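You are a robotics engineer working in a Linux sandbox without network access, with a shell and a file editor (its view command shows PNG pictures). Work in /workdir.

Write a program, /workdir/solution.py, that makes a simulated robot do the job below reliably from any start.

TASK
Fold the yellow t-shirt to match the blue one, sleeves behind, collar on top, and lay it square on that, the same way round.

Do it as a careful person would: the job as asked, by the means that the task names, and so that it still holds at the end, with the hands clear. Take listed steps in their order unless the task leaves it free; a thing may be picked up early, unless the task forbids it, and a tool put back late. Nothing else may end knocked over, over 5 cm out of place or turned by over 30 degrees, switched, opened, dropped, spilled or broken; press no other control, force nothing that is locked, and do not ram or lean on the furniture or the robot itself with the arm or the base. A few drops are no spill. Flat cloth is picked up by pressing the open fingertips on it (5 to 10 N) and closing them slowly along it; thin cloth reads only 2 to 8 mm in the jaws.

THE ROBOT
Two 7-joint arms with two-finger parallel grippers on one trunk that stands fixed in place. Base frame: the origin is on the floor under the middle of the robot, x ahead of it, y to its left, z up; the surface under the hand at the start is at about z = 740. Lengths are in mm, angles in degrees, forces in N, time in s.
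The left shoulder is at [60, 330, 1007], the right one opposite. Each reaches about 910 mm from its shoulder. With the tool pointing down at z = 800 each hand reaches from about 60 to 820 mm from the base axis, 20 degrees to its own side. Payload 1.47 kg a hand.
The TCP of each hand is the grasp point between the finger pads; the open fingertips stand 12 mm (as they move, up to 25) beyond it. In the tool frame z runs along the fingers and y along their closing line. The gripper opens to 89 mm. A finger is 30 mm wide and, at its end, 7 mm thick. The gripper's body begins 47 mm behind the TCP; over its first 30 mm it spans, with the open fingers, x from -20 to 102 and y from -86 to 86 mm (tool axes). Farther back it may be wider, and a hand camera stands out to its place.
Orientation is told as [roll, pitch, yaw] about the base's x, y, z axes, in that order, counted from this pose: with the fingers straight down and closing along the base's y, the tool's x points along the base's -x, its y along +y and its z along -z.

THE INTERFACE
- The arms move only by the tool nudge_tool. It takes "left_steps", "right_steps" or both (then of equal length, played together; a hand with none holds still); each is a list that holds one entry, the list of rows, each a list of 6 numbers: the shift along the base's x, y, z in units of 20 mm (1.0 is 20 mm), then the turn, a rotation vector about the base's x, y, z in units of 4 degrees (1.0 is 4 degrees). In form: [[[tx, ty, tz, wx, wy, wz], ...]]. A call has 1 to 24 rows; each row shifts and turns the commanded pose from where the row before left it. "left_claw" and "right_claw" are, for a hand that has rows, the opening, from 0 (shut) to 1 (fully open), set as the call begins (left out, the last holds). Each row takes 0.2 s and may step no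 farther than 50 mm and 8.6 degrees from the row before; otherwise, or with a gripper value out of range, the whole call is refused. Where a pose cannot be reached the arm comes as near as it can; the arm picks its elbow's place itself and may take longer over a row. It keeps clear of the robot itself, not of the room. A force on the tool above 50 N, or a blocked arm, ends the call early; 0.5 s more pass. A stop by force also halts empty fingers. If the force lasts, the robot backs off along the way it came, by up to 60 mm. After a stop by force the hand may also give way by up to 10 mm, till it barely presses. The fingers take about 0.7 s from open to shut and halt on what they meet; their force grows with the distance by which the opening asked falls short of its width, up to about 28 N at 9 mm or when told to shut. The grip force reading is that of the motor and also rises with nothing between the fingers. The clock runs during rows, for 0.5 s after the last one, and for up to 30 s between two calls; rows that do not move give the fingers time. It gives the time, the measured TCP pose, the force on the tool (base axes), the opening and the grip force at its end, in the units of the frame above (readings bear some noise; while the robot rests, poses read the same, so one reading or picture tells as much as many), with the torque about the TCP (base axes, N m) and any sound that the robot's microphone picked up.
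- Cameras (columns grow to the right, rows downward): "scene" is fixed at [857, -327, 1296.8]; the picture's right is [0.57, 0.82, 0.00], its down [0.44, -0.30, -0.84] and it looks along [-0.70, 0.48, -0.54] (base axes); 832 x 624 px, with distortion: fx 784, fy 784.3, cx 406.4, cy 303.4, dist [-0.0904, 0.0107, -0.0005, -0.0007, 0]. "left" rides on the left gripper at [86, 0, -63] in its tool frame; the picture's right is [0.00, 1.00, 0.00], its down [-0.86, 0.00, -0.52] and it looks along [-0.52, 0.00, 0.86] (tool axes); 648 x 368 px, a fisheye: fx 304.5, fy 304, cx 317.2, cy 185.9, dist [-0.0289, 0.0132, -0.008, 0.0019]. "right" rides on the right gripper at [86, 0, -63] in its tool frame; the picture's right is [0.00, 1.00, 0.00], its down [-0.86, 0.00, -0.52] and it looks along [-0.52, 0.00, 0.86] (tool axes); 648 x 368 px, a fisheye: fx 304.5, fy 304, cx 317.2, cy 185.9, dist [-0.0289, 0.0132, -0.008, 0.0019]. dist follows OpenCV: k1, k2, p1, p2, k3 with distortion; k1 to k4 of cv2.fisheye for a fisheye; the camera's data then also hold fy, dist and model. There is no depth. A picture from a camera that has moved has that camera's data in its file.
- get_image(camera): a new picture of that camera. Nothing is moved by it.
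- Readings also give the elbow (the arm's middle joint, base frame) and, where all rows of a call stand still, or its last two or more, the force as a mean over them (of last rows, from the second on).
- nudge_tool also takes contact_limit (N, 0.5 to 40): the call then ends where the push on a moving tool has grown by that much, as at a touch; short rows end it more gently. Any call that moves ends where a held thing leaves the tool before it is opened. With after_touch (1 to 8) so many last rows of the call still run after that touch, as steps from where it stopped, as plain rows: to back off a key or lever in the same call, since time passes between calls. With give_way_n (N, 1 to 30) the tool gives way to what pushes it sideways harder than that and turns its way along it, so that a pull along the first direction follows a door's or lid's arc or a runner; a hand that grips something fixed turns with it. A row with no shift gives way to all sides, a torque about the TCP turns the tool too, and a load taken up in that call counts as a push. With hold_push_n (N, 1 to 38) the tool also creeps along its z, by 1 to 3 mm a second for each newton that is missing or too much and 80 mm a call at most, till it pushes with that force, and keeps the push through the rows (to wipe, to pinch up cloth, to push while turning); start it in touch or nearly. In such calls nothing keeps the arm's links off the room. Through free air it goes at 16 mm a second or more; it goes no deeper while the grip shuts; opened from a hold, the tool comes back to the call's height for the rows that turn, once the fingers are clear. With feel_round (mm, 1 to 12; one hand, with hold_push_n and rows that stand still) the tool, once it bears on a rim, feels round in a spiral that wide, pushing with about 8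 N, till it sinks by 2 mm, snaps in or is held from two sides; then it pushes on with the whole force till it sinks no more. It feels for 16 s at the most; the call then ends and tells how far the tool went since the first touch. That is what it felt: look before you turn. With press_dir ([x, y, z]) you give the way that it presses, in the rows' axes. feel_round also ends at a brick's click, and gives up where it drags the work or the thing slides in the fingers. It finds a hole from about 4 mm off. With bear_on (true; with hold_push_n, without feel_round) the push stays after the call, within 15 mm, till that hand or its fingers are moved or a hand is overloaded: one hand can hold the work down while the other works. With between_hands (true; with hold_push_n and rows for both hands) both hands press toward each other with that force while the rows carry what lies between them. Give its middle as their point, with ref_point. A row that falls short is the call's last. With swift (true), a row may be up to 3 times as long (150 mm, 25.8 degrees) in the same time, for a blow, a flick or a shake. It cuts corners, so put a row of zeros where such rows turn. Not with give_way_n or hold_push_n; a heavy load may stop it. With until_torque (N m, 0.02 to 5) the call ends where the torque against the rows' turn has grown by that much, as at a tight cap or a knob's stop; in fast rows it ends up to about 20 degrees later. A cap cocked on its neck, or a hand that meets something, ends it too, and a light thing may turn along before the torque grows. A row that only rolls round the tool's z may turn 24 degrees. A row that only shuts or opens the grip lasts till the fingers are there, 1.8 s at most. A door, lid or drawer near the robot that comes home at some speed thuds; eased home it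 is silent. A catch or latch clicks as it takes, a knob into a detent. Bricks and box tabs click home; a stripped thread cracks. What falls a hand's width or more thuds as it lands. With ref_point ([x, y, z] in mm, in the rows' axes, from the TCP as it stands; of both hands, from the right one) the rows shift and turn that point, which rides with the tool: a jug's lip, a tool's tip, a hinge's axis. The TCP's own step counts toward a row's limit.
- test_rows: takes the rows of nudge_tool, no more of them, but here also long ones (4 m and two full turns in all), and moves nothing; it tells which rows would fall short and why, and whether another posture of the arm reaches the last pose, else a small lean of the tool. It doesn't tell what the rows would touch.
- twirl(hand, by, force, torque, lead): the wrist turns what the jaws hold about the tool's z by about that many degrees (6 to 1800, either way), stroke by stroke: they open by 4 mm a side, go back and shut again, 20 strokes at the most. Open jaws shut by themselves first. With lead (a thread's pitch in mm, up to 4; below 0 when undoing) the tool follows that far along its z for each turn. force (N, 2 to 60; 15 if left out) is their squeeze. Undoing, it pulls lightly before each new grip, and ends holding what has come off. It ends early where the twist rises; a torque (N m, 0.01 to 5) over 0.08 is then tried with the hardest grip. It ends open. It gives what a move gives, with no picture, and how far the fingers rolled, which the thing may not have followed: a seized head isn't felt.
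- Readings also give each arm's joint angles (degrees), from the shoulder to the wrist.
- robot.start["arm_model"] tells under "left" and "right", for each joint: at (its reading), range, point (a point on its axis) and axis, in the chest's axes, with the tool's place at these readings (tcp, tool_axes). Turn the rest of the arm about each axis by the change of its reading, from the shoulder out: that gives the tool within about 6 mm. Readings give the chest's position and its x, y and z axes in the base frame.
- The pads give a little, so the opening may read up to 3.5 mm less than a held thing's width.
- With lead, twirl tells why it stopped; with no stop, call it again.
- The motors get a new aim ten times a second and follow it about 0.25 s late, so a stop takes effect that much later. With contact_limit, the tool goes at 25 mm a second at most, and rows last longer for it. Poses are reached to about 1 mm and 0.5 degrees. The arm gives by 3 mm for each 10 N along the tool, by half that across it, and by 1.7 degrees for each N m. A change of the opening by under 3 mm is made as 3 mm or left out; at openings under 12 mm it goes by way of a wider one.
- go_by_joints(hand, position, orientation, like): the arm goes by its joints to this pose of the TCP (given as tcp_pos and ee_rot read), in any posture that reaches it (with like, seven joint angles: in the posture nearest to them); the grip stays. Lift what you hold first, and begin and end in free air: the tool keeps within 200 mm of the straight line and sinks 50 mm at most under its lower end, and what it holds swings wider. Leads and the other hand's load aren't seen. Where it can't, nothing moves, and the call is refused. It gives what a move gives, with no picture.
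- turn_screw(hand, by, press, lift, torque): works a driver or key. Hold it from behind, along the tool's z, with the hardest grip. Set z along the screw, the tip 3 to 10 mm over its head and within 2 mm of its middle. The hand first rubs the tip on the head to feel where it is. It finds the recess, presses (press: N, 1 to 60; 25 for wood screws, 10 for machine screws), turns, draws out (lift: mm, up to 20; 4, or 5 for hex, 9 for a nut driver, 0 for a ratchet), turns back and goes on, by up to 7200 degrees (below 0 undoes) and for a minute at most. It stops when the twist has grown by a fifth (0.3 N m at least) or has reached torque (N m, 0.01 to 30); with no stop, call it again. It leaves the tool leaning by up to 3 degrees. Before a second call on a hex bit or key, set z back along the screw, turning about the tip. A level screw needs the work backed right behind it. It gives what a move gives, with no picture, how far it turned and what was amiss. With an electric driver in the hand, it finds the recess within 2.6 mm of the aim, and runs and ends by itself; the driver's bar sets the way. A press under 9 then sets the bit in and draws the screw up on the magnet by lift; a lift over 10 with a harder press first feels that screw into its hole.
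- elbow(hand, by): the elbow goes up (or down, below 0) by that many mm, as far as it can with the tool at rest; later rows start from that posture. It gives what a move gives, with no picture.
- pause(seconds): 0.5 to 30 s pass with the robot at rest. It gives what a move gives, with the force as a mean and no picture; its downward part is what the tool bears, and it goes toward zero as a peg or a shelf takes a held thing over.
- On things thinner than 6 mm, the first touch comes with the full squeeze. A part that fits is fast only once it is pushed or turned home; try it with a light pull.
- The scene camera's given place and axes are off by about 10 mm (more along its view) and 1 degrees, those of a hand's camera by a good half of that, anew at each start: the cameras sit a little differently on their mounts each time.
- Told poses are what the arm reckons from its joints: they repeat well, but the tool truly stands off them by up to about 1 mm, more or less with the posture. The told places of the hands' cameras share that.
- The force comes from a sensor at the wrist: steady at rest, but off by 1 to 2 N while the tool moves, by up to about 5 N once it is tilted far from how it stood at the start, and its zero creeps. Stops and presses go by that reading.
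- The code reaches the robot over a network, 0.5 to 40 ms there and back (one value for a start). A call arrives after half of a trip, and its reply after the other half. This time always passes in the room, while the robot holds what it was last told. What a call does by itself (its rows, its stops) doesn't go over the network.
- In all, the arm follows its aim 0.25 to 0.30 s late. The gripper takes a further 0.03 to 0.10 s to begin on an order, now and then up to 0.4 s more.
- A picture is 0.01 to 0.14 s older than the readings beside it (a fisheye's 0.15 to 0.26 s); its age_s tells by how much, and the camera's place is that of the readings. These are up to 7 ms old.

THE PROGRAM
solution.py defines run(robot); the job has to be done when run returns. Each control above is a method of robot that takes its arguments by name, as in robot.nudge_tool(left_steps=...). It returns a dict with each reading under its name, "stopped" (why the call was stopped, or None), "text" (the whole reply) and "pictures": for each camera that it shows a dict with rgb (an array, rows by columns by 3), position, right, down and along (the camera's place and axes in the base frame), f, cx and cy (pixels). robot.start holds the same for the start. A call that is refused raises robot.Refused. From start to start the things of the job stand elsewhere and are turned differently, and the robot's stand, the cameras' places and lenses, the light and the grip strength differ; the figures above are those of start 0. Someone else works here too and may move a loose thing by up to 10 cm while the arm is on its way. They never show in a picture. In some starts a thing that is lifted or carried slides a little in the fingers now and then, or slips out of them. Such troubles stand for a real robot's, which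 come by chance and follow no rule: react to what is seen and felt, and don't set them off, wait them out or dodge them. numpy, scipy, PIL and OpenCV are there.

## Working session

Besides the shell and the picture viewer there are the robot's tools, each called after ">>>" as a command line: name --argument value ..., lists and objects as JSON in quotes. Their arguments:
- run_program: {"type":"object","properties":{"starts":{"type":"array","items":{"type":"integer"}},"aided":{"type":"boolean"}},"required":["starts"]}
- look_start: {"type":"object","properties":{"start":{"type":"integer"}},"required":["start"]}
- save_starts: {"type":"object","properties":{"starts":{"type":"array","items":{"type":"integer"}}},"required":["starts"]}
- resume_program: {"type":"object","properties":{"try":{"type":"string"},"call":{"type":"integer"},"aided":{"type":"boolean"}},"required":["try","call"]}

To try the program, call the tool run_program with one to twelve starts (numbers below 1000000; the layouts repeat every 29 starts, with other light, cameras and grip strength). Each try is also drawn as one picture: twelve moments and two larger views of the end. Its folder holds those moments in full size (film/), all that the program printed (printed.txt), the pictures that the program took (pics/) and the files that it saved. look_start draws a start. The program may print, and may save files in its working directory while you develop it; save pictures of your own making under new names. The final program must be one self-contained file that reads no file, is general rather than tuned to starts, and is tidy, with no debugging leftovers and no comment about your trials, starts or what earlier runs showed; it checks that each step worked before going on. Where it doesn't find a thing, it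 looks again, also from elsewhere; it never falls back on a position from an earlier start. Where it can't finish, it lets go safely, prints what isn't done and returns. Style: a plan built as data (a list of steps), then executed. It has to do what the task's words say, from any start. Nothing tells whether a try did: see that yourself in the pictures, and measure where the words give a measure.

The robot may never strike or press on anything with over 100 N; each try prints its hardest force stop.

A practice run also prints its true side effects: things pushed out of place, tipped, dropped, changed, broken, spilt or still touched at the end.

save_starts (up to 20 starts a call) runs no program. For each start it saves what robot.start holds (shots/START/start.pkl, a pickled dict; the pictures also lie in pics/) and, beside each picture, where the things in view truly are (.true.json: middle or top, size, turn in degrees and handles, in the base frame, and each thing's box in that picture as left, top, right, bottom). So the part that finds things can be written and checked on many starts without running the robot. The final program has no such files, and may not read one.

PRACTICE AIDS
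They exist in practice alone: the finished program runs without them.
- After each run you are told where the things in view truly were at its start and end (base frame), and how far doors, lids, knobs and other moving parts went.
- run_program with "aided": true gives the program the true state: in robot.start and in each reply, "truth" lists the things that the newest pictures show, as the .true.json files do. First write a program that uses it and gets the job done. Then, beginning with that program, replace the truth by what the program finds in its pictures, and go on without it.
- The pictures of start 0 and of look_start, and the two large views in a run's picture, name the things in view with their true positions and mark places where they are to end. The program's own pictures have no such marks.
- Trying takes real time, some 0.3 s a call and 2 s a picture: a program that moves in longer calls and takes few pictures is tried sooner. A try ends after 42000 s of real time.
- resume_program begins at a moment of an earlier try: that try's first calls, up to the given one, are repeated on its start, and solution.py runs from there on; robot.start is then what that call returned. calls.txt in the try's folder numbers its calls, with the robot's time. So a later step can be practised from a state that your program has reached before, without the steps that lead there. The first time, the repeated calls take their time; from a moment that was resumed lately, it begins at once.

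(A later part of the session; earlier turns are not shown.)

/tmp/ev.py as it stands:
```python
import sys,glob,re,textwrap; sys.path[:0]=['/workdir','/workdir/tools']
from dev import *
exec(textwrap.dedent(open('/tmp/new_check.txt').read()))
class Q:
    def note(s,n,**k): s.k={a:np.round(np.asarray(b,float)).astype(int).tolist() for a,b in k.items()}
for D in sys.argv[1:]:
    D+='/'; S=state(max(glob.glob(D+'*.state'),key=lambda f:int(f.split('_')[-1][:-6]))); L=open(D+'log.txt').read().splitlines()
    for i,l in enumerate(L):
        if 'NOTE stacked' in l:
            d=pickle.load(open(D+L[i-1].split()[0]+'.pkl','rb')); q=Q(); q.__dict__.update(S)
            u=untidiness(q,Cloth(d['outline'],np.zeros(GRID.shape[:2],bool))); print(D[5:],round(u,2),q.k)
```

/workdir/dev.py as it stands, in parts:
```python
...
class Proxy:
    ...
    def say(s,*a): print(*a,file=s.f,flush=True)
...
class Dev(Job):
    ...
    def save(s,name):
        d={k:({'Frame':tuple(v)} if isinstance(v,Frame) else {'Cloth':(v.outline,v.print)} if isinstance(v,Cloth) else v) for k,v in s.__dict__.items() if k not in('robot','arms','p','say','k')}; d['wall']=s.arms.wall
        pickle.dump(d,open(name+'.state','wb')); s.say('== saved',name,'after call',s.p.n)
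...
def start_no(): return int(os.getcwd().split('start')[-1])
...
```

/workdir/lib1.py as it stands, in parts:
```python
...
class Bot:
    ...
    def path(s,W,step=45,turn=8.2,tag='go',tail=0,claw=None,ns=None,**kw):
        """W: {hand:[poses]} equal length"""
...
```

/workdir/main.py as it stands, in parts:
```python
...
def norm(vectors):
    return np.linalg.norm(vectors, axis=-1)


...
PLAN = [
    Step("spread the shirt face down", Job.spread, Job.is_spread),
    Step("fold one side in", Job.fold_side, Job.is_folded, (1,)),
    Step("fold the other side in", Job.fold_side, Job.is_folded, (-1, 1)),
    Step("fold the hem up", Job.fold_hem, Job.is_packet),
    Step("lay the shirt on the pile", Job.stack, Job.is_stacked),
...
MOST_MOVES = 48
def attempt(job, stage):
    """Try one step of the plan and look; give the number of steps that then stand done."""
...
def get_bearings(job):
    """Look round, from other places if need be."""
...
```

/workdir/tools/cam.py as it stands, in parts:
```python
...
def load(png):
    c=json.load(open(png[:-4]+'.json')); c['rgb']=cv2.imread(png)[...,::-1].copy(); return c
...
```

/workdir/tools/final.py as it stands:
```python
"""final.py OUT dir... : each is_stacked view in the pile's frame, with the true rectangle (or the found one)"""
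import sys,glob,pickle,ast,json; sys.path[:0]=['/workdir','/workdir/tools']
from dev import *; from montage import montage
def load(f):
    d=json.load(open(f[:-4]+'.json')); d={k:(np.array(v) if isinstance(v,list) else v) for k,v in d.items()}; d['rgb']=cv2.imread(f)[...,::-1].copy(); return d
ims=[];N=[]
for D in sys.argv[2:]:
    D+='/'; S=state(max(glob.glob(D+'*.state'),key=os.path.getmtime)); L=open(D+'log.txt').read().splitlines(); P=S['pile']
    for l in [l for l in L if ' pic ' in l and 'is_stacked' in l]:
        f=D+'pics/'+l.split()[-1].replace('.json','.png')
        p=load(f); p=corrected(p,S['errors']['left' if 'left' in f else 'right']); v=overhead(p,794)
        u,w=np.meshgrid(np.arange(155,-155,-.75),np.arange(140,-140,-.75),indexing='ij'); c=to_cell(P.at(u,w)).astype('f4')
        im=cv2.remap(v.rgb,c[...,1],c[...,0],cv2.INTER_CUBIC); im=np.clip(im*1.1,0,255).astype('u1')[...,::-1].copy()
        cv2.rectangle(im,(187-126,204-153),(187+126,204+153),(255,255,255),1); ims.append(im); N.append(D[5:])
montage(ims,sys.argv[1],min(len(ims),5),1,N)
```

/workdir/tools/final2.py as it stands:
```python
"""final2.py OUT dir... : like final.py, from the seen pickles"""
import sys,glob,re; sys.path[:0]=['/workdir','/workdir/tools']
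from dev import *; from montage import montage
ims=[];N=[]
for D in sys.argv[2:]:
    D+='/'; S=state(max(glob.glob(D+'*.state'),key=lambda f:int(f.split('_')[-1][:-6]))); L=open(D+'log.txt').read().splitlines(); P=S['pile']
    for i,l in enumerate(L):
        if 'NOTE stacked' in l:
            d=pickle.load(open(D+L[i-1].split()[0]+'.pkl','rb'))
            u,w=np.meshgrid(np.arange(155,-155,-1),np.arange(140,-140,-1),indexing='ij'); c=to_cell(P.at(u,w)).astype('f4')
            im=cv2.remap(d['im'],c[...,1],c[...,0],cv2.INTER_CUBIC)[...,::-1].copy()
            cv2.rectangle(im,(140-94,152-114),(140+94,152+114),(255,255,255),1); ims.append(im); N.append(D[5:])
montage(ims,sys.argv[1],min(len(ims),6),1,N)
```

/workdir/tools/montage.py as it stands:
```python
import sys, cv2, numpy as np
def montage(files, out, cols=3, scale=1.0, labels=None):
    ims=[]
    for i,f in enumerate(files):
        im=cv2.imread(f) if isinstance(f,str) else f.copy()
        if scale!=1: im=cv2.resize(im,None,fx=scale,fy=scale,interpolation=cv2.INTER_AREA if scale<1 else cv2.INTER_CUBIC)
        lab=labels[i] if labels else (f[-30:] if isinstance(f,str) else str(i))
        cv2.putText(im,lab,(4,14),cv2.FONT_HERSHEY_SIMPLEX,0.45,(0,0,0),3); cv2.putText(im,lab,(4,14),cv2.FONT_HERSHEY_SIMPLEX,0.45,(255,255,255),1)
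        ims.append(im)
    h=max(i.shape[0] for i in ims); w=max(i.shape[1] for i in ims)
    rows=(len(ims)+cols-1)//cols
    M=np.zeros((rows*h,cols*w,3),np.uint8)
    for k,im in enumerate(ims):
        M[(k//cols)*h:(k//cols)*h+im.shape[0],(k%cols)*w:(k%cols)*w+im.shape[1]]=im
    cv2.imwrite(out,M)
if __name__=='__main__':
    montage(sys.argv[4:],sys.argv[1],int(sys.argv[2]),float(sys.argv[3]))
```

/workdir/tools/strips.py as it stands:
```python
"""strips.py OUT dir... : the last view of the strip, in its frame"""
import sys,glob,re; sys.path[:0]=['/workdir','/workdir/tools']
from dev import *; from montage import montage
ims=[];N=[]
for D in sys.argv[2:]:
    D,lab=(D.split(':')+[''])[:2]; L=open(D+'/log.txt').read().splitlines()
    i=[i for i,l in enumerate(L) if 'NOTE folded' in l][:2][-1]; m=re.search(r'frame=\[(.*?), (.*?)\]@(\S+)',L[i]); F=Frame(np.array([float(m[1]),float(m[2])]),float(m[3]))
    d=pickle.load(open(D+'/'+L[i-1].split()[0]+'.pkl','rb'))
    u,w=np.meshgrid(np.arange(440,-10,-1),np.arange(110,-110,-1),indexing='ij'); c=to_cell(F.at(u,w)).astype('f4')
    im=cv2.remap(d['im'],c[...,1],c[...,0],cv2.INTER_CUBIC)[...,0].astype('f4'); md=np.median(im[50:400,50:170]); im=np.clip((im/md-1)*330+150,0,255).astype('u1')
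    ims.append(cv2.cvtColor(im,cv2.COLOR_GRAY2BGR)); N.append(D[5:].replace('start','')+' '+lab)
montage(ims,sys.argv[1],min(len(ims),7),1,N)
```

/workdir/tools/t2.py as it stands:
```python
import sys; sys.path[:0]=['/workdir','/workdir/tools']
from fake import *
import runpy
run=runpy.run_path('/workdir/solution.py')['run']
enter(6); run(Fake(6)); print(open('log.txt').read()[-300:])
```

```bash
cd /workdir; cp main.py exp/main_044.py; python3 tools/final2.py /tmp/f.png runs/044*; python3 /tmp/ev.py runs/044*; python3 tools/skew.py runs/044*
```

```text
044_start118/ 0.96 {'edges': [[7, 17], [-1, 3]], 'size': [6, 20], 'jutting': 9, 'taper': 21, 'turn': 3}
044_start126/ 0.74 {'edges': [[-4, 11], [-5, -10]], 'size': [-9, 1], 'jutting': 4, 'taper': 25, 'turn': 4}
044_start128/ 0.56 {'edges': [[4, 4], [3, -4]], 'size': [7, 0], 'jutting': 4, 'taper': 19, 'turn': 2}
044_start129/ 0.62 {'edges': [[-1, 2], [-1, 0]], 'size': [-2, 2], 'jutting': 4, 'taper': 21, 'turn': 0}
044_start131/ 0.82 {'edges': [[1, -8], [-1, 14]], 'size': [0, 6], 'jutting': 1, 'taper': 28, 'turn': -5}
044_start132/ 0.96 {'edges': [[-4, 8], [1, 8]], 'size': [-3, 16], 'jutting': 12, 'taper': 28, 'turn': -1}
044_start133/ 0.71 {'edges': [[2, -3], [-3, 7]], 'size': [-2, 3], 'jutting': 4, 'taper': 24, 'turn': -2}
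044_start136/ 0.59 {'edges': [[2, 3], [-1, -2]], 'size': [1, 1], 'jutting': 3, 'taper': 20, 'turn': 1}
044_start139/ 0.53 {'edges': [[-1, 6], [-1, -3]], 'size': [-2, 2], 'jutting': 3, 'taper': 18, 'turn': 2}
044_start140/ 0.81 {'edges': [[-12, -4], [6, 4]], 'size': [-6, 0], 'jutting': 11, 'taper': 12, 'turn': -3}
044_start143/ 0.51 {'edges': [[3, 11], [-3, -4]], 'size': [0, 7], 'jutting': 2, 'taper': 16, 'turn': 4}
044_start144/ 0.82 {'edges': [[3, 0], [-3, 14]], 'size': [0, 14], 'jutting': 3, 'taper': 28, 'turn': -3}
044_118 dang 0.5 [215, 216, 213] neck 1 hem -94,15 -69,-28 [n17 h5] [n16 h1] [n16 h2] [n18 h3] w5.2/5.2 grip 1,1 final neck None turn=3
044_126 dang -1.0 [207, 211, 210] neck -7 hem -92,11 -93,-20 [n9 h5] [n5 h-0] [n6 h3] [n16 h7] w7.6/6.3 grip -1,0 final neck 98,15 turn=4
044_128 dang 3.0 [215, 216, 215] neck 1 hem -97,22 -88,-22 [n4 h16] [n-1 h10] [n1 h12] [n4 h16] w5.3/6.5 grip 0,0 final neck 107,2 turn=2
044_129 dang 1.0 [214, 215, 213] neck -5 hem -94,18 -93,-24 [n-4 h16] [n-5 h5] [n-9 h8] [n-18 h9] w6.3/6.3 grip 0,0 final neck 106,-15 turn=0
044_131 dang 1.5 [210, 211, 210] neck -3 hem -90,-1 -91,-23 [n-16 h-6] [n-21 h-4] [n-23 h-6] [n-17 h-6] w7.2/6.4 grip 1,-1 final neck 107,-17 turn=-5
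044_132 dang 0.5 [214, 218, 217] neck -1 hem -71,41 -95,-18 [n-10 h15] [n-13 h10] [n-12 h13] [n-13 h14] w8.5/7.1 grip 0,-1 final neck 104,-7 turn=-1
044_133 dang 2.0 [209, 214, 211] neck -4 hem -90,6 -81,-13 [n-15 h20] [n-20 h16] [n-23 h15] [n-20 h20] w6.1/7.5 grip 2,1 final neck 108,-23 turn=-2
044_136 dang 1.0 [217, 217, 215] neck -5 hem -93,16 -92,-24 [n8 h-6] [n1 h-17] [n4 h-14] [n10 h-12] w7.9/6.5 grip 0,0 final neck 108,4 turn=1
044_139 dang 0.0 [210, 213, 211] neck -6 hem -88,5 -79,-55 [n1 h4] [n1 h5] [n-1 h4] [n4 h2] w7.2/6.5 grip 0,0 final neck None turn=2
044_140 dang 0.5 [214, 217, 218] neck -0 hem -93,29 -97,-18 [n-9 h11] [n-13 h4] [n-14 h4] [n-8 h7] w8.2/6.5 grip -1,0 final neck 91,-16 turn=-3
044_143 dang 1.0 [210, 211, 209] neck -6 hem -89,-3 -102,-27 [n10 h5] [n4 h-3] [n7 h5] [n14 h10] w7.3/6.6 grip 1,0 final neck None turn=4
044_144 dang -1.5 [217, 219, 219] neck -9 hem -90,21 -76,-28 [n-27 h9] [n-24 h8] [n-25 h10] [n-35 h4] w6.0/6.4 grip 1,0 final neck 110,-36 turn=-3
```

View /tmp/f.png

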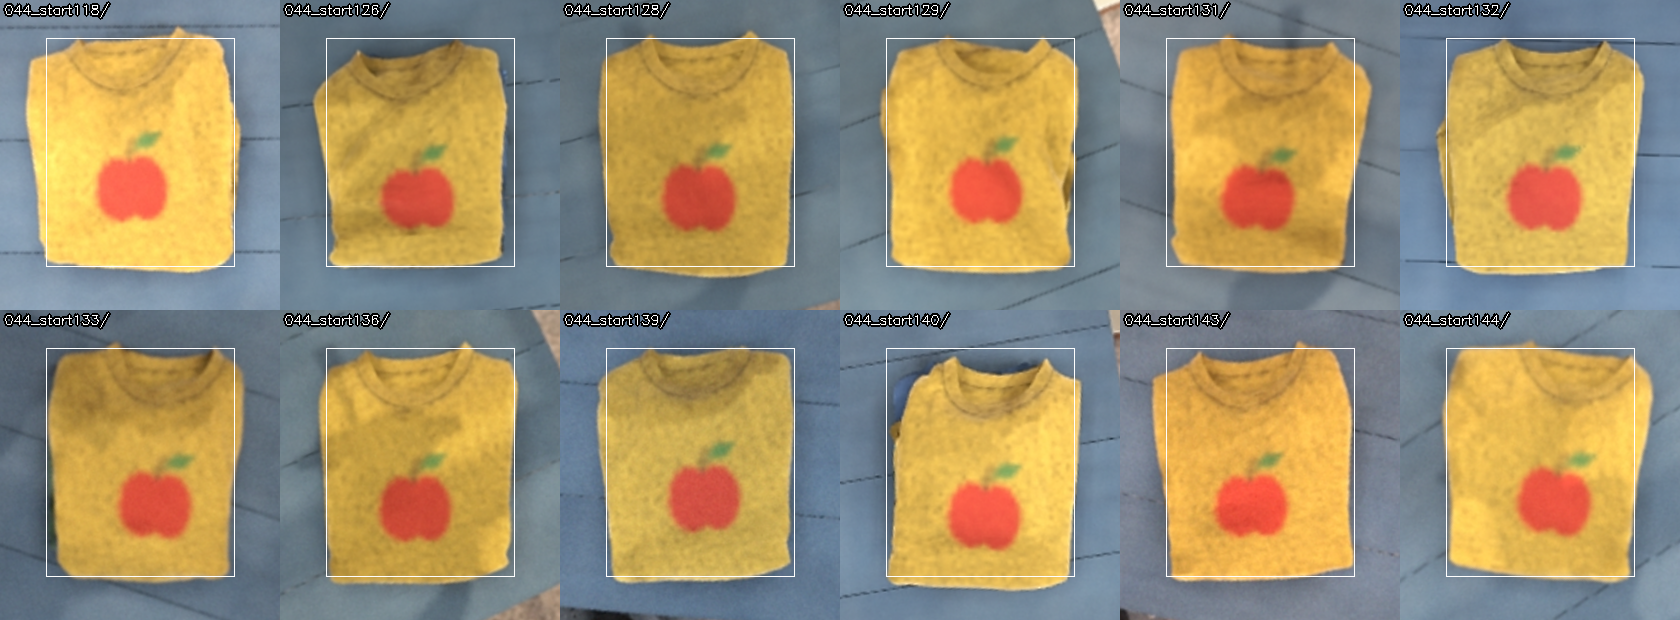

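```bash
cd /workdir && cat > tools/side.py <<'E'
import sys,glob,cv2,ast; sys.path[:0]=['/workdir/tools']
from montage import montage
ims=[];N=[]
for d in sys.argv[1:]:
    f=sorted(glob.glob(d+'/pics/*_left.png'))[-1]; im=cv2.imread(f); ims.append(cv2.resize(im[60:300,140:510],None,fx=1.15,fy=1.15,interpolation=cv2.INTER_CUBIC))
    tops=[];T=None
    for l in open(d+'/log.txt'):
        if 'TRUE' in l and 'yellow' in l: T=ast.literal_eval(l.split('TRUE ')[1])
        if l.startswith('STAGE') and not l.endswith(' 0\n') and T: tops.append(int(T['top_z']-(782 if l.endswith('5\n') else 740)))
    N.append(d[5:]+' '+str(tops[-5:])); print(N[-1])
montage(ims,'/tmp/s.png',4,1,N)
E
python3 tools/side.py runs/044*; python3 tools/strips.py /tmp/st.png runs/044*
```

```text
044_start118 [23, 36, 41, 43, 37]
044_start126 [29, 41, 37, 40, 37]
044_start128 [28, 35, 36, 38, 36]
044_start129 [25, 37, 37, 36, 40]
044_start131 [27, 46, 43, 40, 35]
044_start132 [31, 40, 45, 43, 37]
044_start133 [29, 31, 50, 40, 37]
044_start136 [32, 36, 34, 37, 36]
044_start139 [24, 32, 37, 38, 36]
044_start140 [34, 36, 55, 40, 43]
044_start143 [31, 37, 40, 38, 36]
044_start144 [31, 35, 43, 38, 41]
```

View /tmp/s.png

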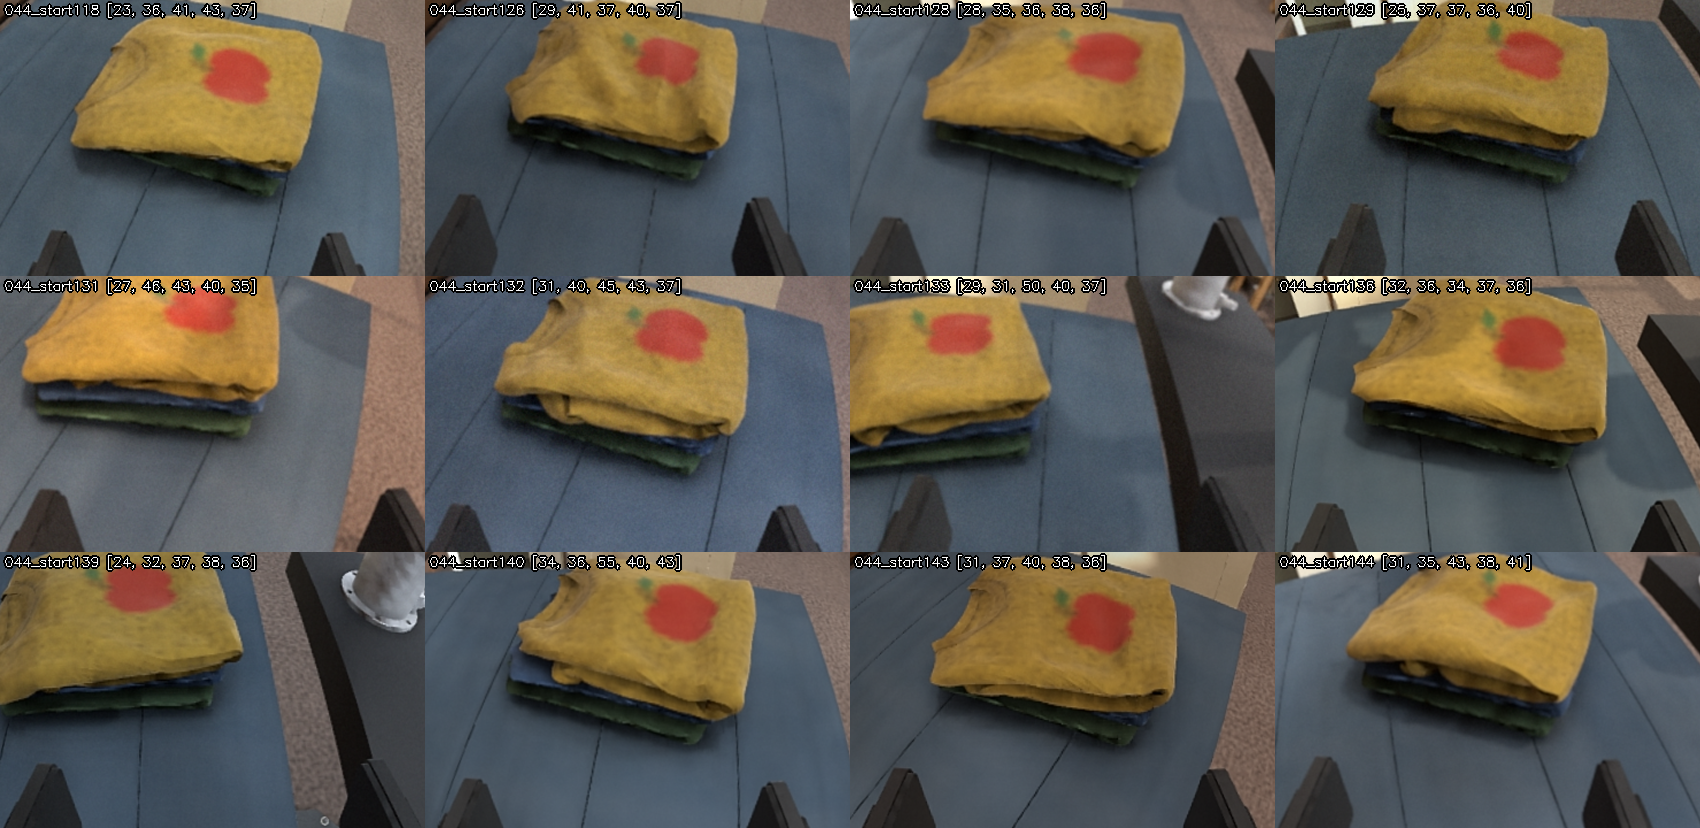

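View /tmp/st.png

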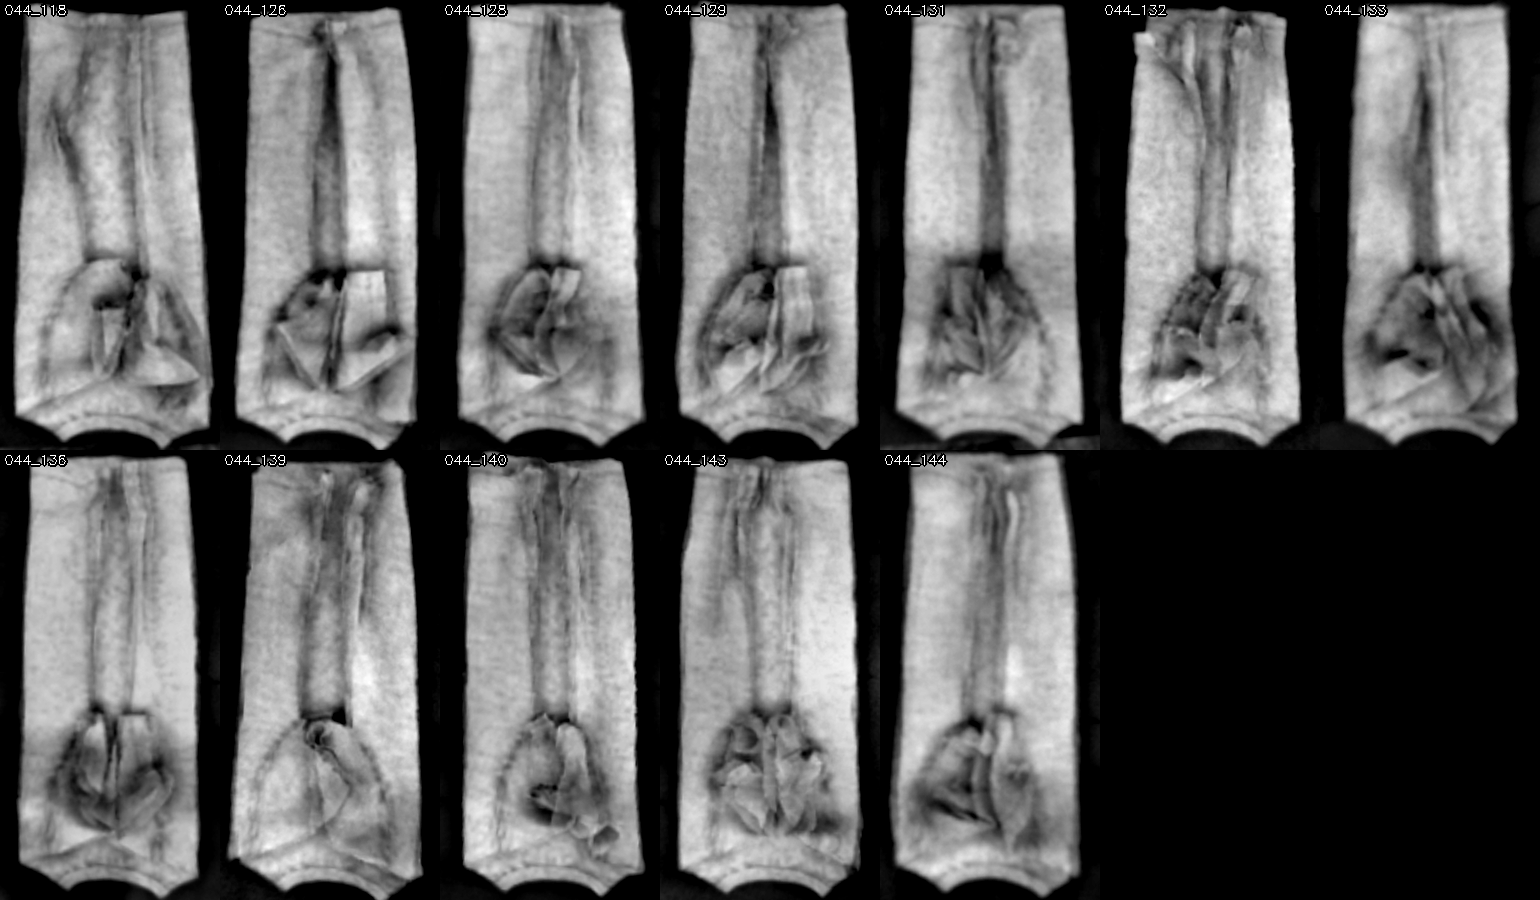

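```bash
cd /workdir && python3 tools/mk.py final && python3 -m pyflakes solution.py 2>&1 | head; grep -n "note" solution.py; awk 'length>105' solution.py | wc -l; cat tools/final.py; timeout 100 python3 tools/t2.py | tail -3; ls runs/044_start118; head -c 600 runs/044_start118/pics/*_right.json | tail -c 700
```

```text
python3.13: No module named pyflakes
3
"""final.py OUT dir... : each is_stacked view in the pile's frame, with the true rectangle (or the found one)"""
import sys,glob,pickle,ast,json; sys.path[:0]=['/workdir','/workdir/tools']
from dev import *; from montage import montage
def load(f):
    d=json.load(open(f[:-4]+'.json')); d={k:(np.array(v) if isinstance(v,list) else v) for k,v in d.items()}; d['rgb']=cv2.imread(f)[...,::-1].copy(); return d
ims=[];N=[]
for D in sys.argv[2:]:
    D+='/'; S=state(max(glob.glob(D+'*.state'),key=os.path.getmtime)); L=open(D+'log.txt').read().splitlines(); P=S['pile']
    for l in [l for l in L if ' pic ' in l and 'is_stacked' in l]:
        f=D+'pics/'+l.split()[-1].replace('.json','.png')
        p=load(f); p=corrected(p,S['errors']['left' if 'left' in f else 'right']); v=overhead(p,794)
        u,w=np.meshgrid(np.arange(155,-155,-.75),np.arange(140,-140,-.75),indexing='ij'); c=to_cell(P.at(u,w)).astype('f4')
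        im=cv2.remap(v.rgb,c[...,1],c[...,0],cv2.INTER_CUBIC); im=np.clip(im*1.1,0,255).astype('u1')[...,::-1].copy()
        cv2.rectangle(im,(187-126,204-153),(187+126,204+153),(255,255,255),1); ims.append(im); N.append(D[5:])
montage(ims,sys.argv[1],min(len(ims),5),1,N)
calls.txt
film
film.png
log.txt
pics
printed.txt
s0_0.state
s0_1.state
s0_2.state
s0_3.state
s0_4.state
s1_5.state
s2_6.state
s3_7.state
s4_8.state
s5_9.state
seen01.pkl
seen02.pkl
seen03.pkl
seen04.pkl
seen05.pkl
seen06.pkl
seen07.pkl
seen08.pkl
seen09.pkl
seen10.pkl
seen11.pkl
seen12.pkl
seen13.pkl
seen14.pkl
seen15.pkl
seen16.pkl
seen17.pkl
seen18.pkl
seen19.pkl
solution.py
, -0.008, 0.0019], "model": "fisheye", "age_s": 0.248}
==> runs/044_start118/pics/317_right.json <==
{"position": [584.7, -257.4, 1234.2], "right": [0.9988, -0.0494, 0.0003], "down": [-0.0494, -0.998, -0.0394], "along": [0.0023, 0.0394, -0.9993], "f": 304.5, "cx": 317.2, "cy": 185.9, "fy": 304.0, "dist": [-0.0289, 0.0132, -0.008, 0.0019], "model": "fisheye", "age_s": 0.241}
==> runs/044_start118/pics/322_right.json <==
{"position": [530.2, -125.8, 1178.1], "right": [0.3815, -0.9244, 0.0023], "down": [-0.9243, -0.3814, 0.0143], "along": [-0.0124, -0.0076, -0.9999], "f": 304.5, "cx": 317.2, "cy": 185.9, "fy": 304.0, "dist": [-0.0289, 0.0132, -0.008, 0.0019], "model": "fisheye", "age_s": 0.233}
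```

>>> run_program --starts '[149,163,148,145,146,150,151,152,153,154,156,164]'

```text
start 149: the program ran to its end; ended at 2777 s after 1266 calls; force stops 0; side effects: none; picture: runs/045_start149/film.png
truly, at the start (base frame, mm): yellow t-shirt middle [552.0, 238.0, 766.0], its own corners (two of the hem, then the upper outer ends) [[569.0, 228.0, 741.0], [542.0, 290.0, 741.0], [525.0, 329.0, 745.0], [608.0, 156.0, 741.0]], the middle of its top edge [566.0, 351.0, 741.0], 24% lying open; folded blue t-shirt middle [570.0, 16.0, 771.0], turned -118.0 degrees; folded green t-shirt middle [579.0, 19.0, 750.0], turned -121.0 degrees
truly, at the end (base frame, mm): yellow t-shirt middle [566.0, 354.0, 745.0], its own corners (two of the hem, then the upper outer ends) [[758.0, 391.0, 741.0], [665.0, 114.0, 742.0], [355.0, 218.0, 743.0], [560.0, 532.0, 741.0]], the middle of its top edge [415.0, 469.0, 742.0], 86% lying open
spread the shirt face down: the right hand has no hold of the cloth
Not done: spread the shirt face down; fold one side in; fold the other side in; fold the hem up; lay the shirt on the pile

start 163: the program ran to its end; ended at 416 s after 194 calls; force stops 0; side effects: none; picture: runs/045_start163/film.png
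truly, at the start (base frame, mm): yellow t-shirt middle [478.0, -27.0, 766.0], its own corners (two of the hem, then the upper outer ends) [[497.0, -29.0, 741.0], [450.0, 19.0, 741.0], [420.0, 48.0, 745.0], [560.0, -82.0, 741.0]], the middle of its top edge [449.0, 85.0, 741.0], 24% lying open; folded blue t-shirt middle [619.0, -328.0, 771.0], turned -116.0 degrees; folded green t-shirt middle [628.0, -324.0, 750.0], turned -118.0 degrees
truly, at the end (base frame, mm): yellow t-shirt middle [605.0, -318.0, 802.0], its own corners (two of the hem, then the upper outer ends) [[705.0, -334.0, 797.0], [637.0, -366.0, 784.0], [661.0, -339.0, 796.0], [665.0, -311.0, 799.0]], the middle of its top edge [694.0, -375.0, 783.0], 26% lying open; folded blue t-shirt middle [619.0, -328.0, 771.0], turned -116.0 degrees; folded green t-shirt middle [628.0, -324.0, 750.0], turned -118.0 degrees
The yellow shirt lies folded on the blue one.

start 148: the program ran to its end; ended at 407 s after 198 calls; force stops 0; side effects: none; picture: runs/045_start148/film.png
truly, at the start (base frame, mm): yellow t-shirt middle [586.0, -35.0, 766.0], its own corners (two of the hem, then the upper outer ends) [[604.0, -40.0, 741.0], [564.0, 14.0, 741.0], [539.0, 47.0, 745.0], [659.0, -101.0, 741.0]], the middle of its top edge [573.0, 79.0, 741.0], 24% lying open; folded blue t-shirt middle [533.0, -388.0, 771.0], turned -100.0 degrees; folded green t-shirt middle [543.0, -390.0, 750.0], turned -103.0 degrees
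truly, at the end (base frame, mm): yellow t-shirt middle [520.0, -393.0, 796.0], its own corners (two of the hem, then the upper outer ends) [[595.0, -356.0, 785.0], [574.0, -461.0, 783.0], [531.0, -453.0, 801.0], [566.0, -394.0, 790.0]], the middle of its top edge [647.0, -407.0, 783.0], 29% lying open; folded blue t-shirt middle [533.0, -388.0, 771.0], turned -100.0 degrees; folded green t-shirt middle [543.0, -390.0, 750.0], turned -103.0 degrees
The yellow shirt lies folded on the blue one.

start 145: the program ran to its end; ended at 395 s after 185 calls; force stops 0; side effects: none; picture: runs/045_start145/film.png
truly, at the start (base frame, mm): yellow t-shirt middle [525.0, 89.0, 766.0], its own corners (two of the hem, then the upper outer ends) [[541.0, 79.0, 741.0], [518.0, 142.0, 741.0], [503.0, 181.0, 745.0], [577.0, 5.0, 741.0]], the middle of its top edge [545.0, 202.0, 741.0], 24% lying open; folded blue t-shirt middle [552.0, -238.0, 771.0], turned -116.0 degrees; folded green t-shirt middle [561.0, -234.0, 750.0], turned -119.0 degrees
truly, at the end (base frame, mm): yellow t-shirt middle [540.0, -232.0, 796.0], its own corners (two of the hem, then the upper outer ends) [[643.0, -206.0, 784.0], [594.0, -307.0, 790.0], [542.0, -285.0, 790.0], [582.0, -258.0, 797.0]], the middle of its top edge [635.0, -295.0, 783.0], 29% lying open; folded blue t-shirt middle [552.0, -238.0, 771.0], turned -116.0 degrees; folded green t-shirt middle [561.0, -234.0, 750.0], turned -119.0 degrees
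The yellow shirt lies folded on the blue one.

start 146: the program ran to its end; ended at 409 s after 185 calls; force stops 0; side effects: none; picture: runs/045_start146/film.png
truly, at the start (base frame, mm): yellow t-shirt middle [490.0, 69.0, 766.0], its own corners (two of the hem, then the upper outer ends) [[509.0, 70.0, 741.0], [456.0, 110.0, 741.0], [422.0, 135.0, 745.0], [579.0, 26.0, 741.0]], the middle of its top edge [446.0, 175.0, 741.0], 24% lying open; folded blue t-shirt middle [508.0, -228.0, 771.0], turned -117.0 degrees; folded green t-shirt middle [516.0, -224.0, 750.0], turned -120.0 degrees
truly, at the end (base frame, mm): yellow t-shirt middle [500.0, -221.0, 796.0], its own corners (two of the hem, then the upper outer ends) [[598.0, -204.0, 784.0], [545.0, -307.0, 787.0], [518.0, -279.0, 795.0], [529.0, -199.0, 795.0]], the middle of its top edge [603.0, -283.0, 783.0], 29% lying open; folded blue t-shirt middle [508.0, -228.0, 771.0], turned -117.0 degrees; folded green t-shirt middle [516.0, -224.0, 750.0], turned -120.0 degrees
The yellow shirt lies folded on the blue one.

start 150: the program ran to its end; ended at 422 s after 186 calls; force stops 0; side effects: none; picture: runs/045_start150/film.png
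truly, at the start (base frame, mm): yellow t-shirt middle [474.0, 136.0, 766.0], its own corners (two of the hem, then the upper outer ends) [[493.0, 132.0, 741.0], [451.0, 184.0, 741.0], [425.0, 217.0, 745.0], [550.0, 72.0, 741.0]], the middle of its top edge [458.0, 250.0, 741.0], 24% lying open; folded blue t-shirt middle [463.0, -223.0, 771.0], turned -98.0 degrees; folded green t-shirt middle [473.0, -226.0, 750.0], turned -101.0 degrees
truly, at the end (base frame, mm): yellow t-shirt middle [457.0, -228.0, 799.0], its own corners (two of the hem, then the upper outer ends) [[538.0, -201.0, 784.0], [502.0, -296.0, 791.0], [469.0, -298.0, 808.0], [493.0, -252.0, 807.0]], the middle of its top edge [575.0, -244.0, 782.0], 28% lying open; folded blue t-shirt middle [463.0, -223.0, 771.0], turned -98.0 degrees; folded green t-shirt middle [473.0, -226.0, 750.0], turned -101.0 degrees
The yellow shirt lies folded on the blue one.

start 151: the program ran to its end; ended at 1766 s after 789 calls; force stops 0; side effects: none; picture: runs/045_start151/film.png
truly, at the start (base frame, mm): yellow t-shirt middle [609.0, 119.0, 766.0], its own corners (two of the hem, then the upper outer ends) [[628.0, 120.0, 741.0], [574.0, 159.0, 741.0], [539.0, 183.0, 745.0], [699.0, 79.0, 741.0]], the middle of its top edge [562.0, 224.0, 741.0], 24% lying open; folded blue t-shirt middle [638.0, -192.0, 771.0], turned -62.0 degrees; folded green t-shirt middle [644.0, -187.0, 750.0], turned -65.0 degrees
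truly, at the end (base frame, mm): yellow t-shirt middle [639.0, -194.0, 799.0], its own corners (two of the hem, then the upper outer ends) [[659.0, -118.0, 794.0], [717.0, -209.0, 800.0], [677.0, -214.0, 800.0], [665.0, -106.0, 783.0]], the middle of its top edge [750.0, -152.0, 777.0], 28% lying open
The yellow shirt lies folded on the blue one.

start 152: the program ran to its end; ended at 414 s after 188 calls; force stops 0; side effects: none; picture: runs/045_start152/film.png
truly, at the start (base frame, mm): yellow t-shirt middle [622.0, 155.0, 766.0], its own corners (two of the hem, then the upper outer ends) [[640.0, 150.0, 741.0], [600.0, 204.0, 741.0], [575.0, 237.0, 745.0], [695.0, 89.0, 741.0]], the middle of its top edge [609.0, 269.0, 741.0], 24% lying open; folded blue t-shirt middle [589.0, -148.0, 771.0], turned -60.0 degrees; folded green t-shirt middle [595.0, -143.0, 750.0], turned -62.0 degrees
truly, at the end (base frame, mm): yellow t-shirt middle [587.0, -155.0, 797.0], its own corners (two of the hem, then the upper outer ends) [[629.0, -79.0, 786.0], [678.0, -156.0, 793.0], [614.0, -177.0, 791.0], [627.0, -165.0, 806.0]], the middle of its top edge [692.0, -108.0, 783.0], 28% lying open
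The yellow shirt lies folded on the blue one.

start 153: the program ran to its end; ended at 412 s after 192 calls; force stops 0; side effects: none; picture: runs/045_start153/film.png
truly, at the start (base frame, mm): yellow t-shirt middle [493.0, -56.0, 766.0], its own corners (two of the hem, then the upper outer ends) [[510.0, -62.0, 741.0], [475.0, -5.0, 741.0], [453.0, 30.0, 745.0], [560.0, -128.0, 741.0]], the middle of its top edge [490.0, 59.0, 741.0], 24% lying open; folded blue t-shirt middle [494.0, -379.0, 771.0], turned -87.0 degrees; folded green t-shirt middle [506.0, -373.0, 750.0], turned -89.0 degrees
truly, at the end (base frame, mm): yellow t-shirt middle [486.0, -376.0, 796.0], its own corners (two of the hem, then the upper outer ends) [[559.0, -312.0, 788.0], [569.0, -428.0, 786.0], [536.0, -393.0, 788.0], [521.0, -319.0, 798.0]], the middle of its top edge [602.0, -364.0, 783.0], 28% lying open; folded blue t-shirt middle [494.0, -379.0, 771.0], turned -87.0 degrees; folded green t-shirt middle [506.0, -373.0, 750.0], turned -89.0 degrees
The yellow shirt lies folded on the blue one.

start 154: the program ran to its end; ended at 419 s after 188 calls; force stops 0; side effects: none; picture: runs/045_start154/film.png
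truly, at the start (base frame, mm): yellow t-shirt middle [498.0, 78.0, 766.0], its own corners (two of the hem, then the upper outer ends) [[517.0, 75.0, 741.0], [472.0, 124.0, 741.0], [443.0, 155.0, 745.0], [578.0, 20.0, 741.0]], the middle of its top edge [474.0, 190.0, 741.0], 24% lying open; folded blue t-shirt middle [464.0, -253.0, 771.0], turned -98.0 degrees; folded green t-shirt middle [474.0, -257.0, 750.0], turned -100.0 degrees
truly, at the end (base frame, mm): yellow t-shirt middle [443.0, -246.0, 797.0], its own corners (two of the hem, then the upper outer ends) [[533.0, -204.0, 788.0], [520.0, -298.0, 789.0], [461.0, -306.0, 792.0], [469.0, -263.0, 798.0]], the middle of its top edge [552.0, -261.0, 783.0], 27% lying open; folded blue t-shirt middle [464.0, -254.0, 771.0], turned -98.0 degrees; folded green t-shirt middle [474.0, -258.0, 750.0], turned -100.0 degrees
The yellow shirt lies folded on the blue one.

start 156: the program ran to its end; ended at 420 s after 194 calls; force stops 0; side effects: none; picture: runs/045_start156/film.png
truly, at the start (base frame, mm): yellow t-shirt middle [487.0, 11.0, 766.0], its own corners (two of the hem, then the upper outer ends) [[504.0, 1.0, 741.0], [480.0, 64.0, 741.0], [465.0, 103.0, 745.0], [540.0, -73.0, 741.0]], the middle of its top edge [506.0, 124.0, 741.0], 24% lying open; folded blue t-shirt middle [463.0, -257.0, 771.0], turned -110.0 degrees; folded green t-shirt middle [473.0, -254.0, 750.0], turned -113.0 degrees
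truly, at the end (base frame, mm): yellow t-shirt middle [458.0, -262.0, 797.0], its own corners (two of the hem, then the upper outer ends) [[554.0, -251.0, 789.0], [499.0, -339.0, 786.0], [508.0, -335.0, 789.0], [481.0, -297.0, 802.0]], the middle of its top edge [573.0, -301.0, 777.0], 28% lying open; folded blue t-shirt middle [463.0, -257.0, 771.0], turned -110.0 degrees; folded green t-shirt middle [473.0, -254.0, 750.0], turned -113.0 degrees
The yellow shirt lies folded on the blue one.

start 164: the program ran to its end; ended at 438 s after 192 calls; force stops 0; side effects: none; picture: runs/045_start164/film.png
truly, at the start (base frame, mm): yellow t-shirt middle [397.0, 72.0, 766.0], its own corners (two of the hem, then the upper outer ends) [[413.0, 60.0, 741.0], [396.0, 125.0, 741.0], [385.0, 166.0, 745.0], [441.0, -17.0, 741.0]], the middle of its top edge [429.0, 182.0, 741.0], 24% lying open; folded blue t-shirt middle [476.0, -143.0, 771.0], turned -79.0 degrees; folded green t-shirt middle [486.0, -131.0, 750.0], turned -81.0 degrees
truly, at the end (base frame, mm): yellow t-shirt middle [466.0, -139.0, 797.0], its own corners (two of the hem, then the upper outer ends) [[535.0, -73.0, 792.0], [567.0, -174.0, 786.0], [512.0, -164.0, 794.0], [505.0, -86.0, 798.0]], the middle of its top edge [576.0, -122.0, 783.0], 27% lying open
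The yellow shirt lies folded on the blue one.
```

```bash
cd /workdir; cp solution.py exp/solution_045.py; cat tools/story.py tools/montage.py; ls runs/045_start149 runs/045_start149/pics | head -40; ls runs/045_start149/pics | wc -l; head -30 runs/045_start149/calls.txt | cut -c1-200
```

```text
"""story.py OUT cols scale dir[:first_stage_line[:last]]... : the view after every attempt, labelled with the action"""
import sys,re; sys.path[:0]=['/workdir','/workdir/tools']
from seen import *
ims=[];N=[];cols=int(sys.argv[2])
for a in sys.argv[4:]:
    a=a.split(':'); items=[]; stacked=False; act='start'; last=None; grips=[]
    for l in open(a[0]+'/log.txt'):
        m=re.search(r'\] (\w+)/(\w+)',l)
        if m and m[1] in('fold_side','fold_hem','stack') and m[2]!='survey': act=m[1]
        elif m and m[1]=='spread' and m[2] not in('find_pile',): act=m[2]
        if 'press_and_close' in l: g=[np.array(x.split()[:2],float) for x in l.split('|')[1:3] if int(x.split()[2])<830]; grips=g
        m=re.match(r'\s+seen(\d+)',l)
        if m and not stacked: last=m[1]
        stacked='is_stacked' in l or ('TRUE' in l and stacked) if l.strip() else False
        if l.startswith('STAGE') or l.startswith('table'):
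            if items: items[-1][2]=grips; items[-1][1]+=' >'+act
            items.append([last,l.split()[-1] if l.startswith('STAGE') else '',[]]); grips=[]
    items=items[int(a[1]) if len(a)>1 else 0:int(a[2]) if len(a)>2 else None]
    for k,lab,g in items:
        f=f'{a[0]}/seen{k}.pkl'; im,l=draw(f,290); o=pickle.load(open(f,'rb'))['outline']; c=(o.min(0)+o.max(0))/2
        for q in g: cv2.drawMarker(im,tuple(int(v) for v in (im.shape[0]/2-(q-c)/CELL)[::-1]),(255,0,255),cv2.MARKER_CROSS,16,2)
        ims.append(im); N.append(l[4:l.index(' A')]+l[l.index(' @'):]+' '+lab)
    while len(ims)%cols: ims.append(ims[0]*0); N.append('')
montage(ims,sys.argv[1],cols,float(sys.argv[3]),N)
import sys, cv2, numpy as np
def montage(files, out, cols=3, scale=1.0, labels=None):
    ims=[]
    for i,f in enumerate(files):
        im=cv2.imread(f) if isinstance(f,str) else f.copy()
        if scale!=1: im=cv2.resize(im,None,fx=scale,fy=scale,interpolation=cv2.INTER_AREA if scale<1 else cv2.INTER_CUBIC)
        lab=labels[i] if labels else (f[-30:] if isinstance(f,str) else str(i))
        cv2.putText(im,lab,(4,14),cv2.FONT_HERSHEY_SIMPLEX,0.45,(0,0,0),3); cv2.putText(im,lab,(4,14),cv2.FONT_HERSHEY_SIMPLEX,0.45,(255,255,255),1)
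        ims.append(im)
    h=max(i.shape[0] for i in ims); w=max(i.shape[1] for i in ims)
    rows=(len(ims)+cols-1)//cols
    M=np.zeros((rows*h,cols*w,3),np.uint8)
    for k,im in enumerate(ims):
        M[(k//cols)*h:(k//cols)*h+im.shape[0],(k%cols)*w:(k%cols)*w+im.shape[1]]=im
    cv2.imwrite(out,M)
if __name__=='__main__':
    montage(sys.argv[4:],sys.argv[1],int(sys.argv[2]),float(sys.argv[3]))
runs/045_start149:
calls.txt
film
film.png
pics
printed.txt
solution.py

runs/045_start149/pics:
000_left.json
000_left.png
000_right.json
000_right.png
000_scene.json
000_scene.png
006_left.json
006_left.png
007_right.json
007_right.png
010_left.json
010_left.png
011_right.json
011_right.png
013_left.json
013_left.png
014_right.json
014_right.png
017_left.json
017_left.png
018_right.json
018_right.png
022_left.json
022_left.png
023_right.json
023_right.png
029_left.json
029_left.png
037_left.json
037_left.png
038_right.json
404
1 1.1 s pause
2 4.5 s go_by_joints
3 7.9 s go_by_joints
4 10.7 s nudge_tool
5 10.7 s get_image
6 10.7 s get_image
7 13.9 s nudge_tool
8 13.9 s get_image
9 13.9 s get_image
10 16.1 s nudge_tool
11 16.1 s get_image
12 16.2 s get_image
13 19.2 s nudge_tool
14 19.2 s get_image
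15 19.2 s get_image
16 24.6 s nudge_tool
17 25.4 s nudge_tool
18 25.4 s get_image
19 25.4 s get_image
20 28.0 s go_by_joints
21 30.2 s go_by_joints
22 45.5 s nudge_tool
23 45.5 s get_image
24 47.9 s go_by_joints
25 48.6 s go_by_joints
26 51.4 s go_by_joints
27 53.0 s go_by_joints
28 57.1 s nudge_tool
29 57.1 s get_image
30 57.1 s get_image
```

```bash
cd /workdir && cat > tools/replay.py <<'E'
"""replay.py dir : re-run main.py's logic on a final-format run's pictures -> log.txt, seen*.pkl, states"""
import sys,glob; sys.path[:0]=['/workdir','/workdir/tools']
from fake import *; from dev import *
class Replay(Fake):
    def __init__(s,n):
        super().__init__(n%29); s.files=sorted(glob.glob('pics/*t.png'),key=lambda f:int(f[5:].split('_')[0]))[2:]
    def get_image(s,camera):
        if not s.files: raise SystemExit
        f=s.files.pop(0); d={k:(np.array(v) if isinstance(v,list) else v) for k,v in json.load(open(f[:-4]+'.json')).items()}; d['rgb']=cv2.imread(f)[...,::-1].copy()
        R=Rot.from_euler('xyz',s.st[camera+'_ee_rot'],degrees=True).as_matrix()@np.diag([-1.,1,-1]); off=norm(np.array(s.st[camera+'_tcp_pos'])+R@[86,0,-63]-d['position'])
        if camera not in f or off>45: print('DESYNC',os.getcwd(),f,camera,round(off))
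        return {'pictures':{camera:d}}
os.chdir(sys.argv[1]); open('log.txt','w'); j=Dev(Replay(start_no()))
get_bearings(j); j.say('table',j.near,j.arms.wall,j.left,'pile',np.round(j.pile.origin),round(j.pile.angle),j.pile_size,'work',j.work); stage=0; S=''
try:
  for k in range(MOST_MOVES):
    new=attempt(j,stage); j.say('STAGE',stage,'->',new); stage=new; j.save(f's{stage}_{k}'); S+=str(stage)
    if stage==len(PLAN): break
finally: print(sys.argv[1],S)
E
nproc; ls -d runs/045* | OMP_NUM_THREADS=1 xargs -P 6 -n1 python3 tools/replay.py 2>&1 | tail -40
```

```text
2
runs/045_start150 0012345
runs/045_start146 0012345
runs/045_start148 0012345
runs/045_start145 0012345
runs/045_start152 0012345
runs/045_start153 0012345
runs/045_start154 0012345
runs/045_start156 0012345
runs/045_start163 0012345
runs/045_start164 0012345
runs/045_start151 0012340000000000000000000012345
runs/045_start149 000120000000000000000000012000000000123400000000
```

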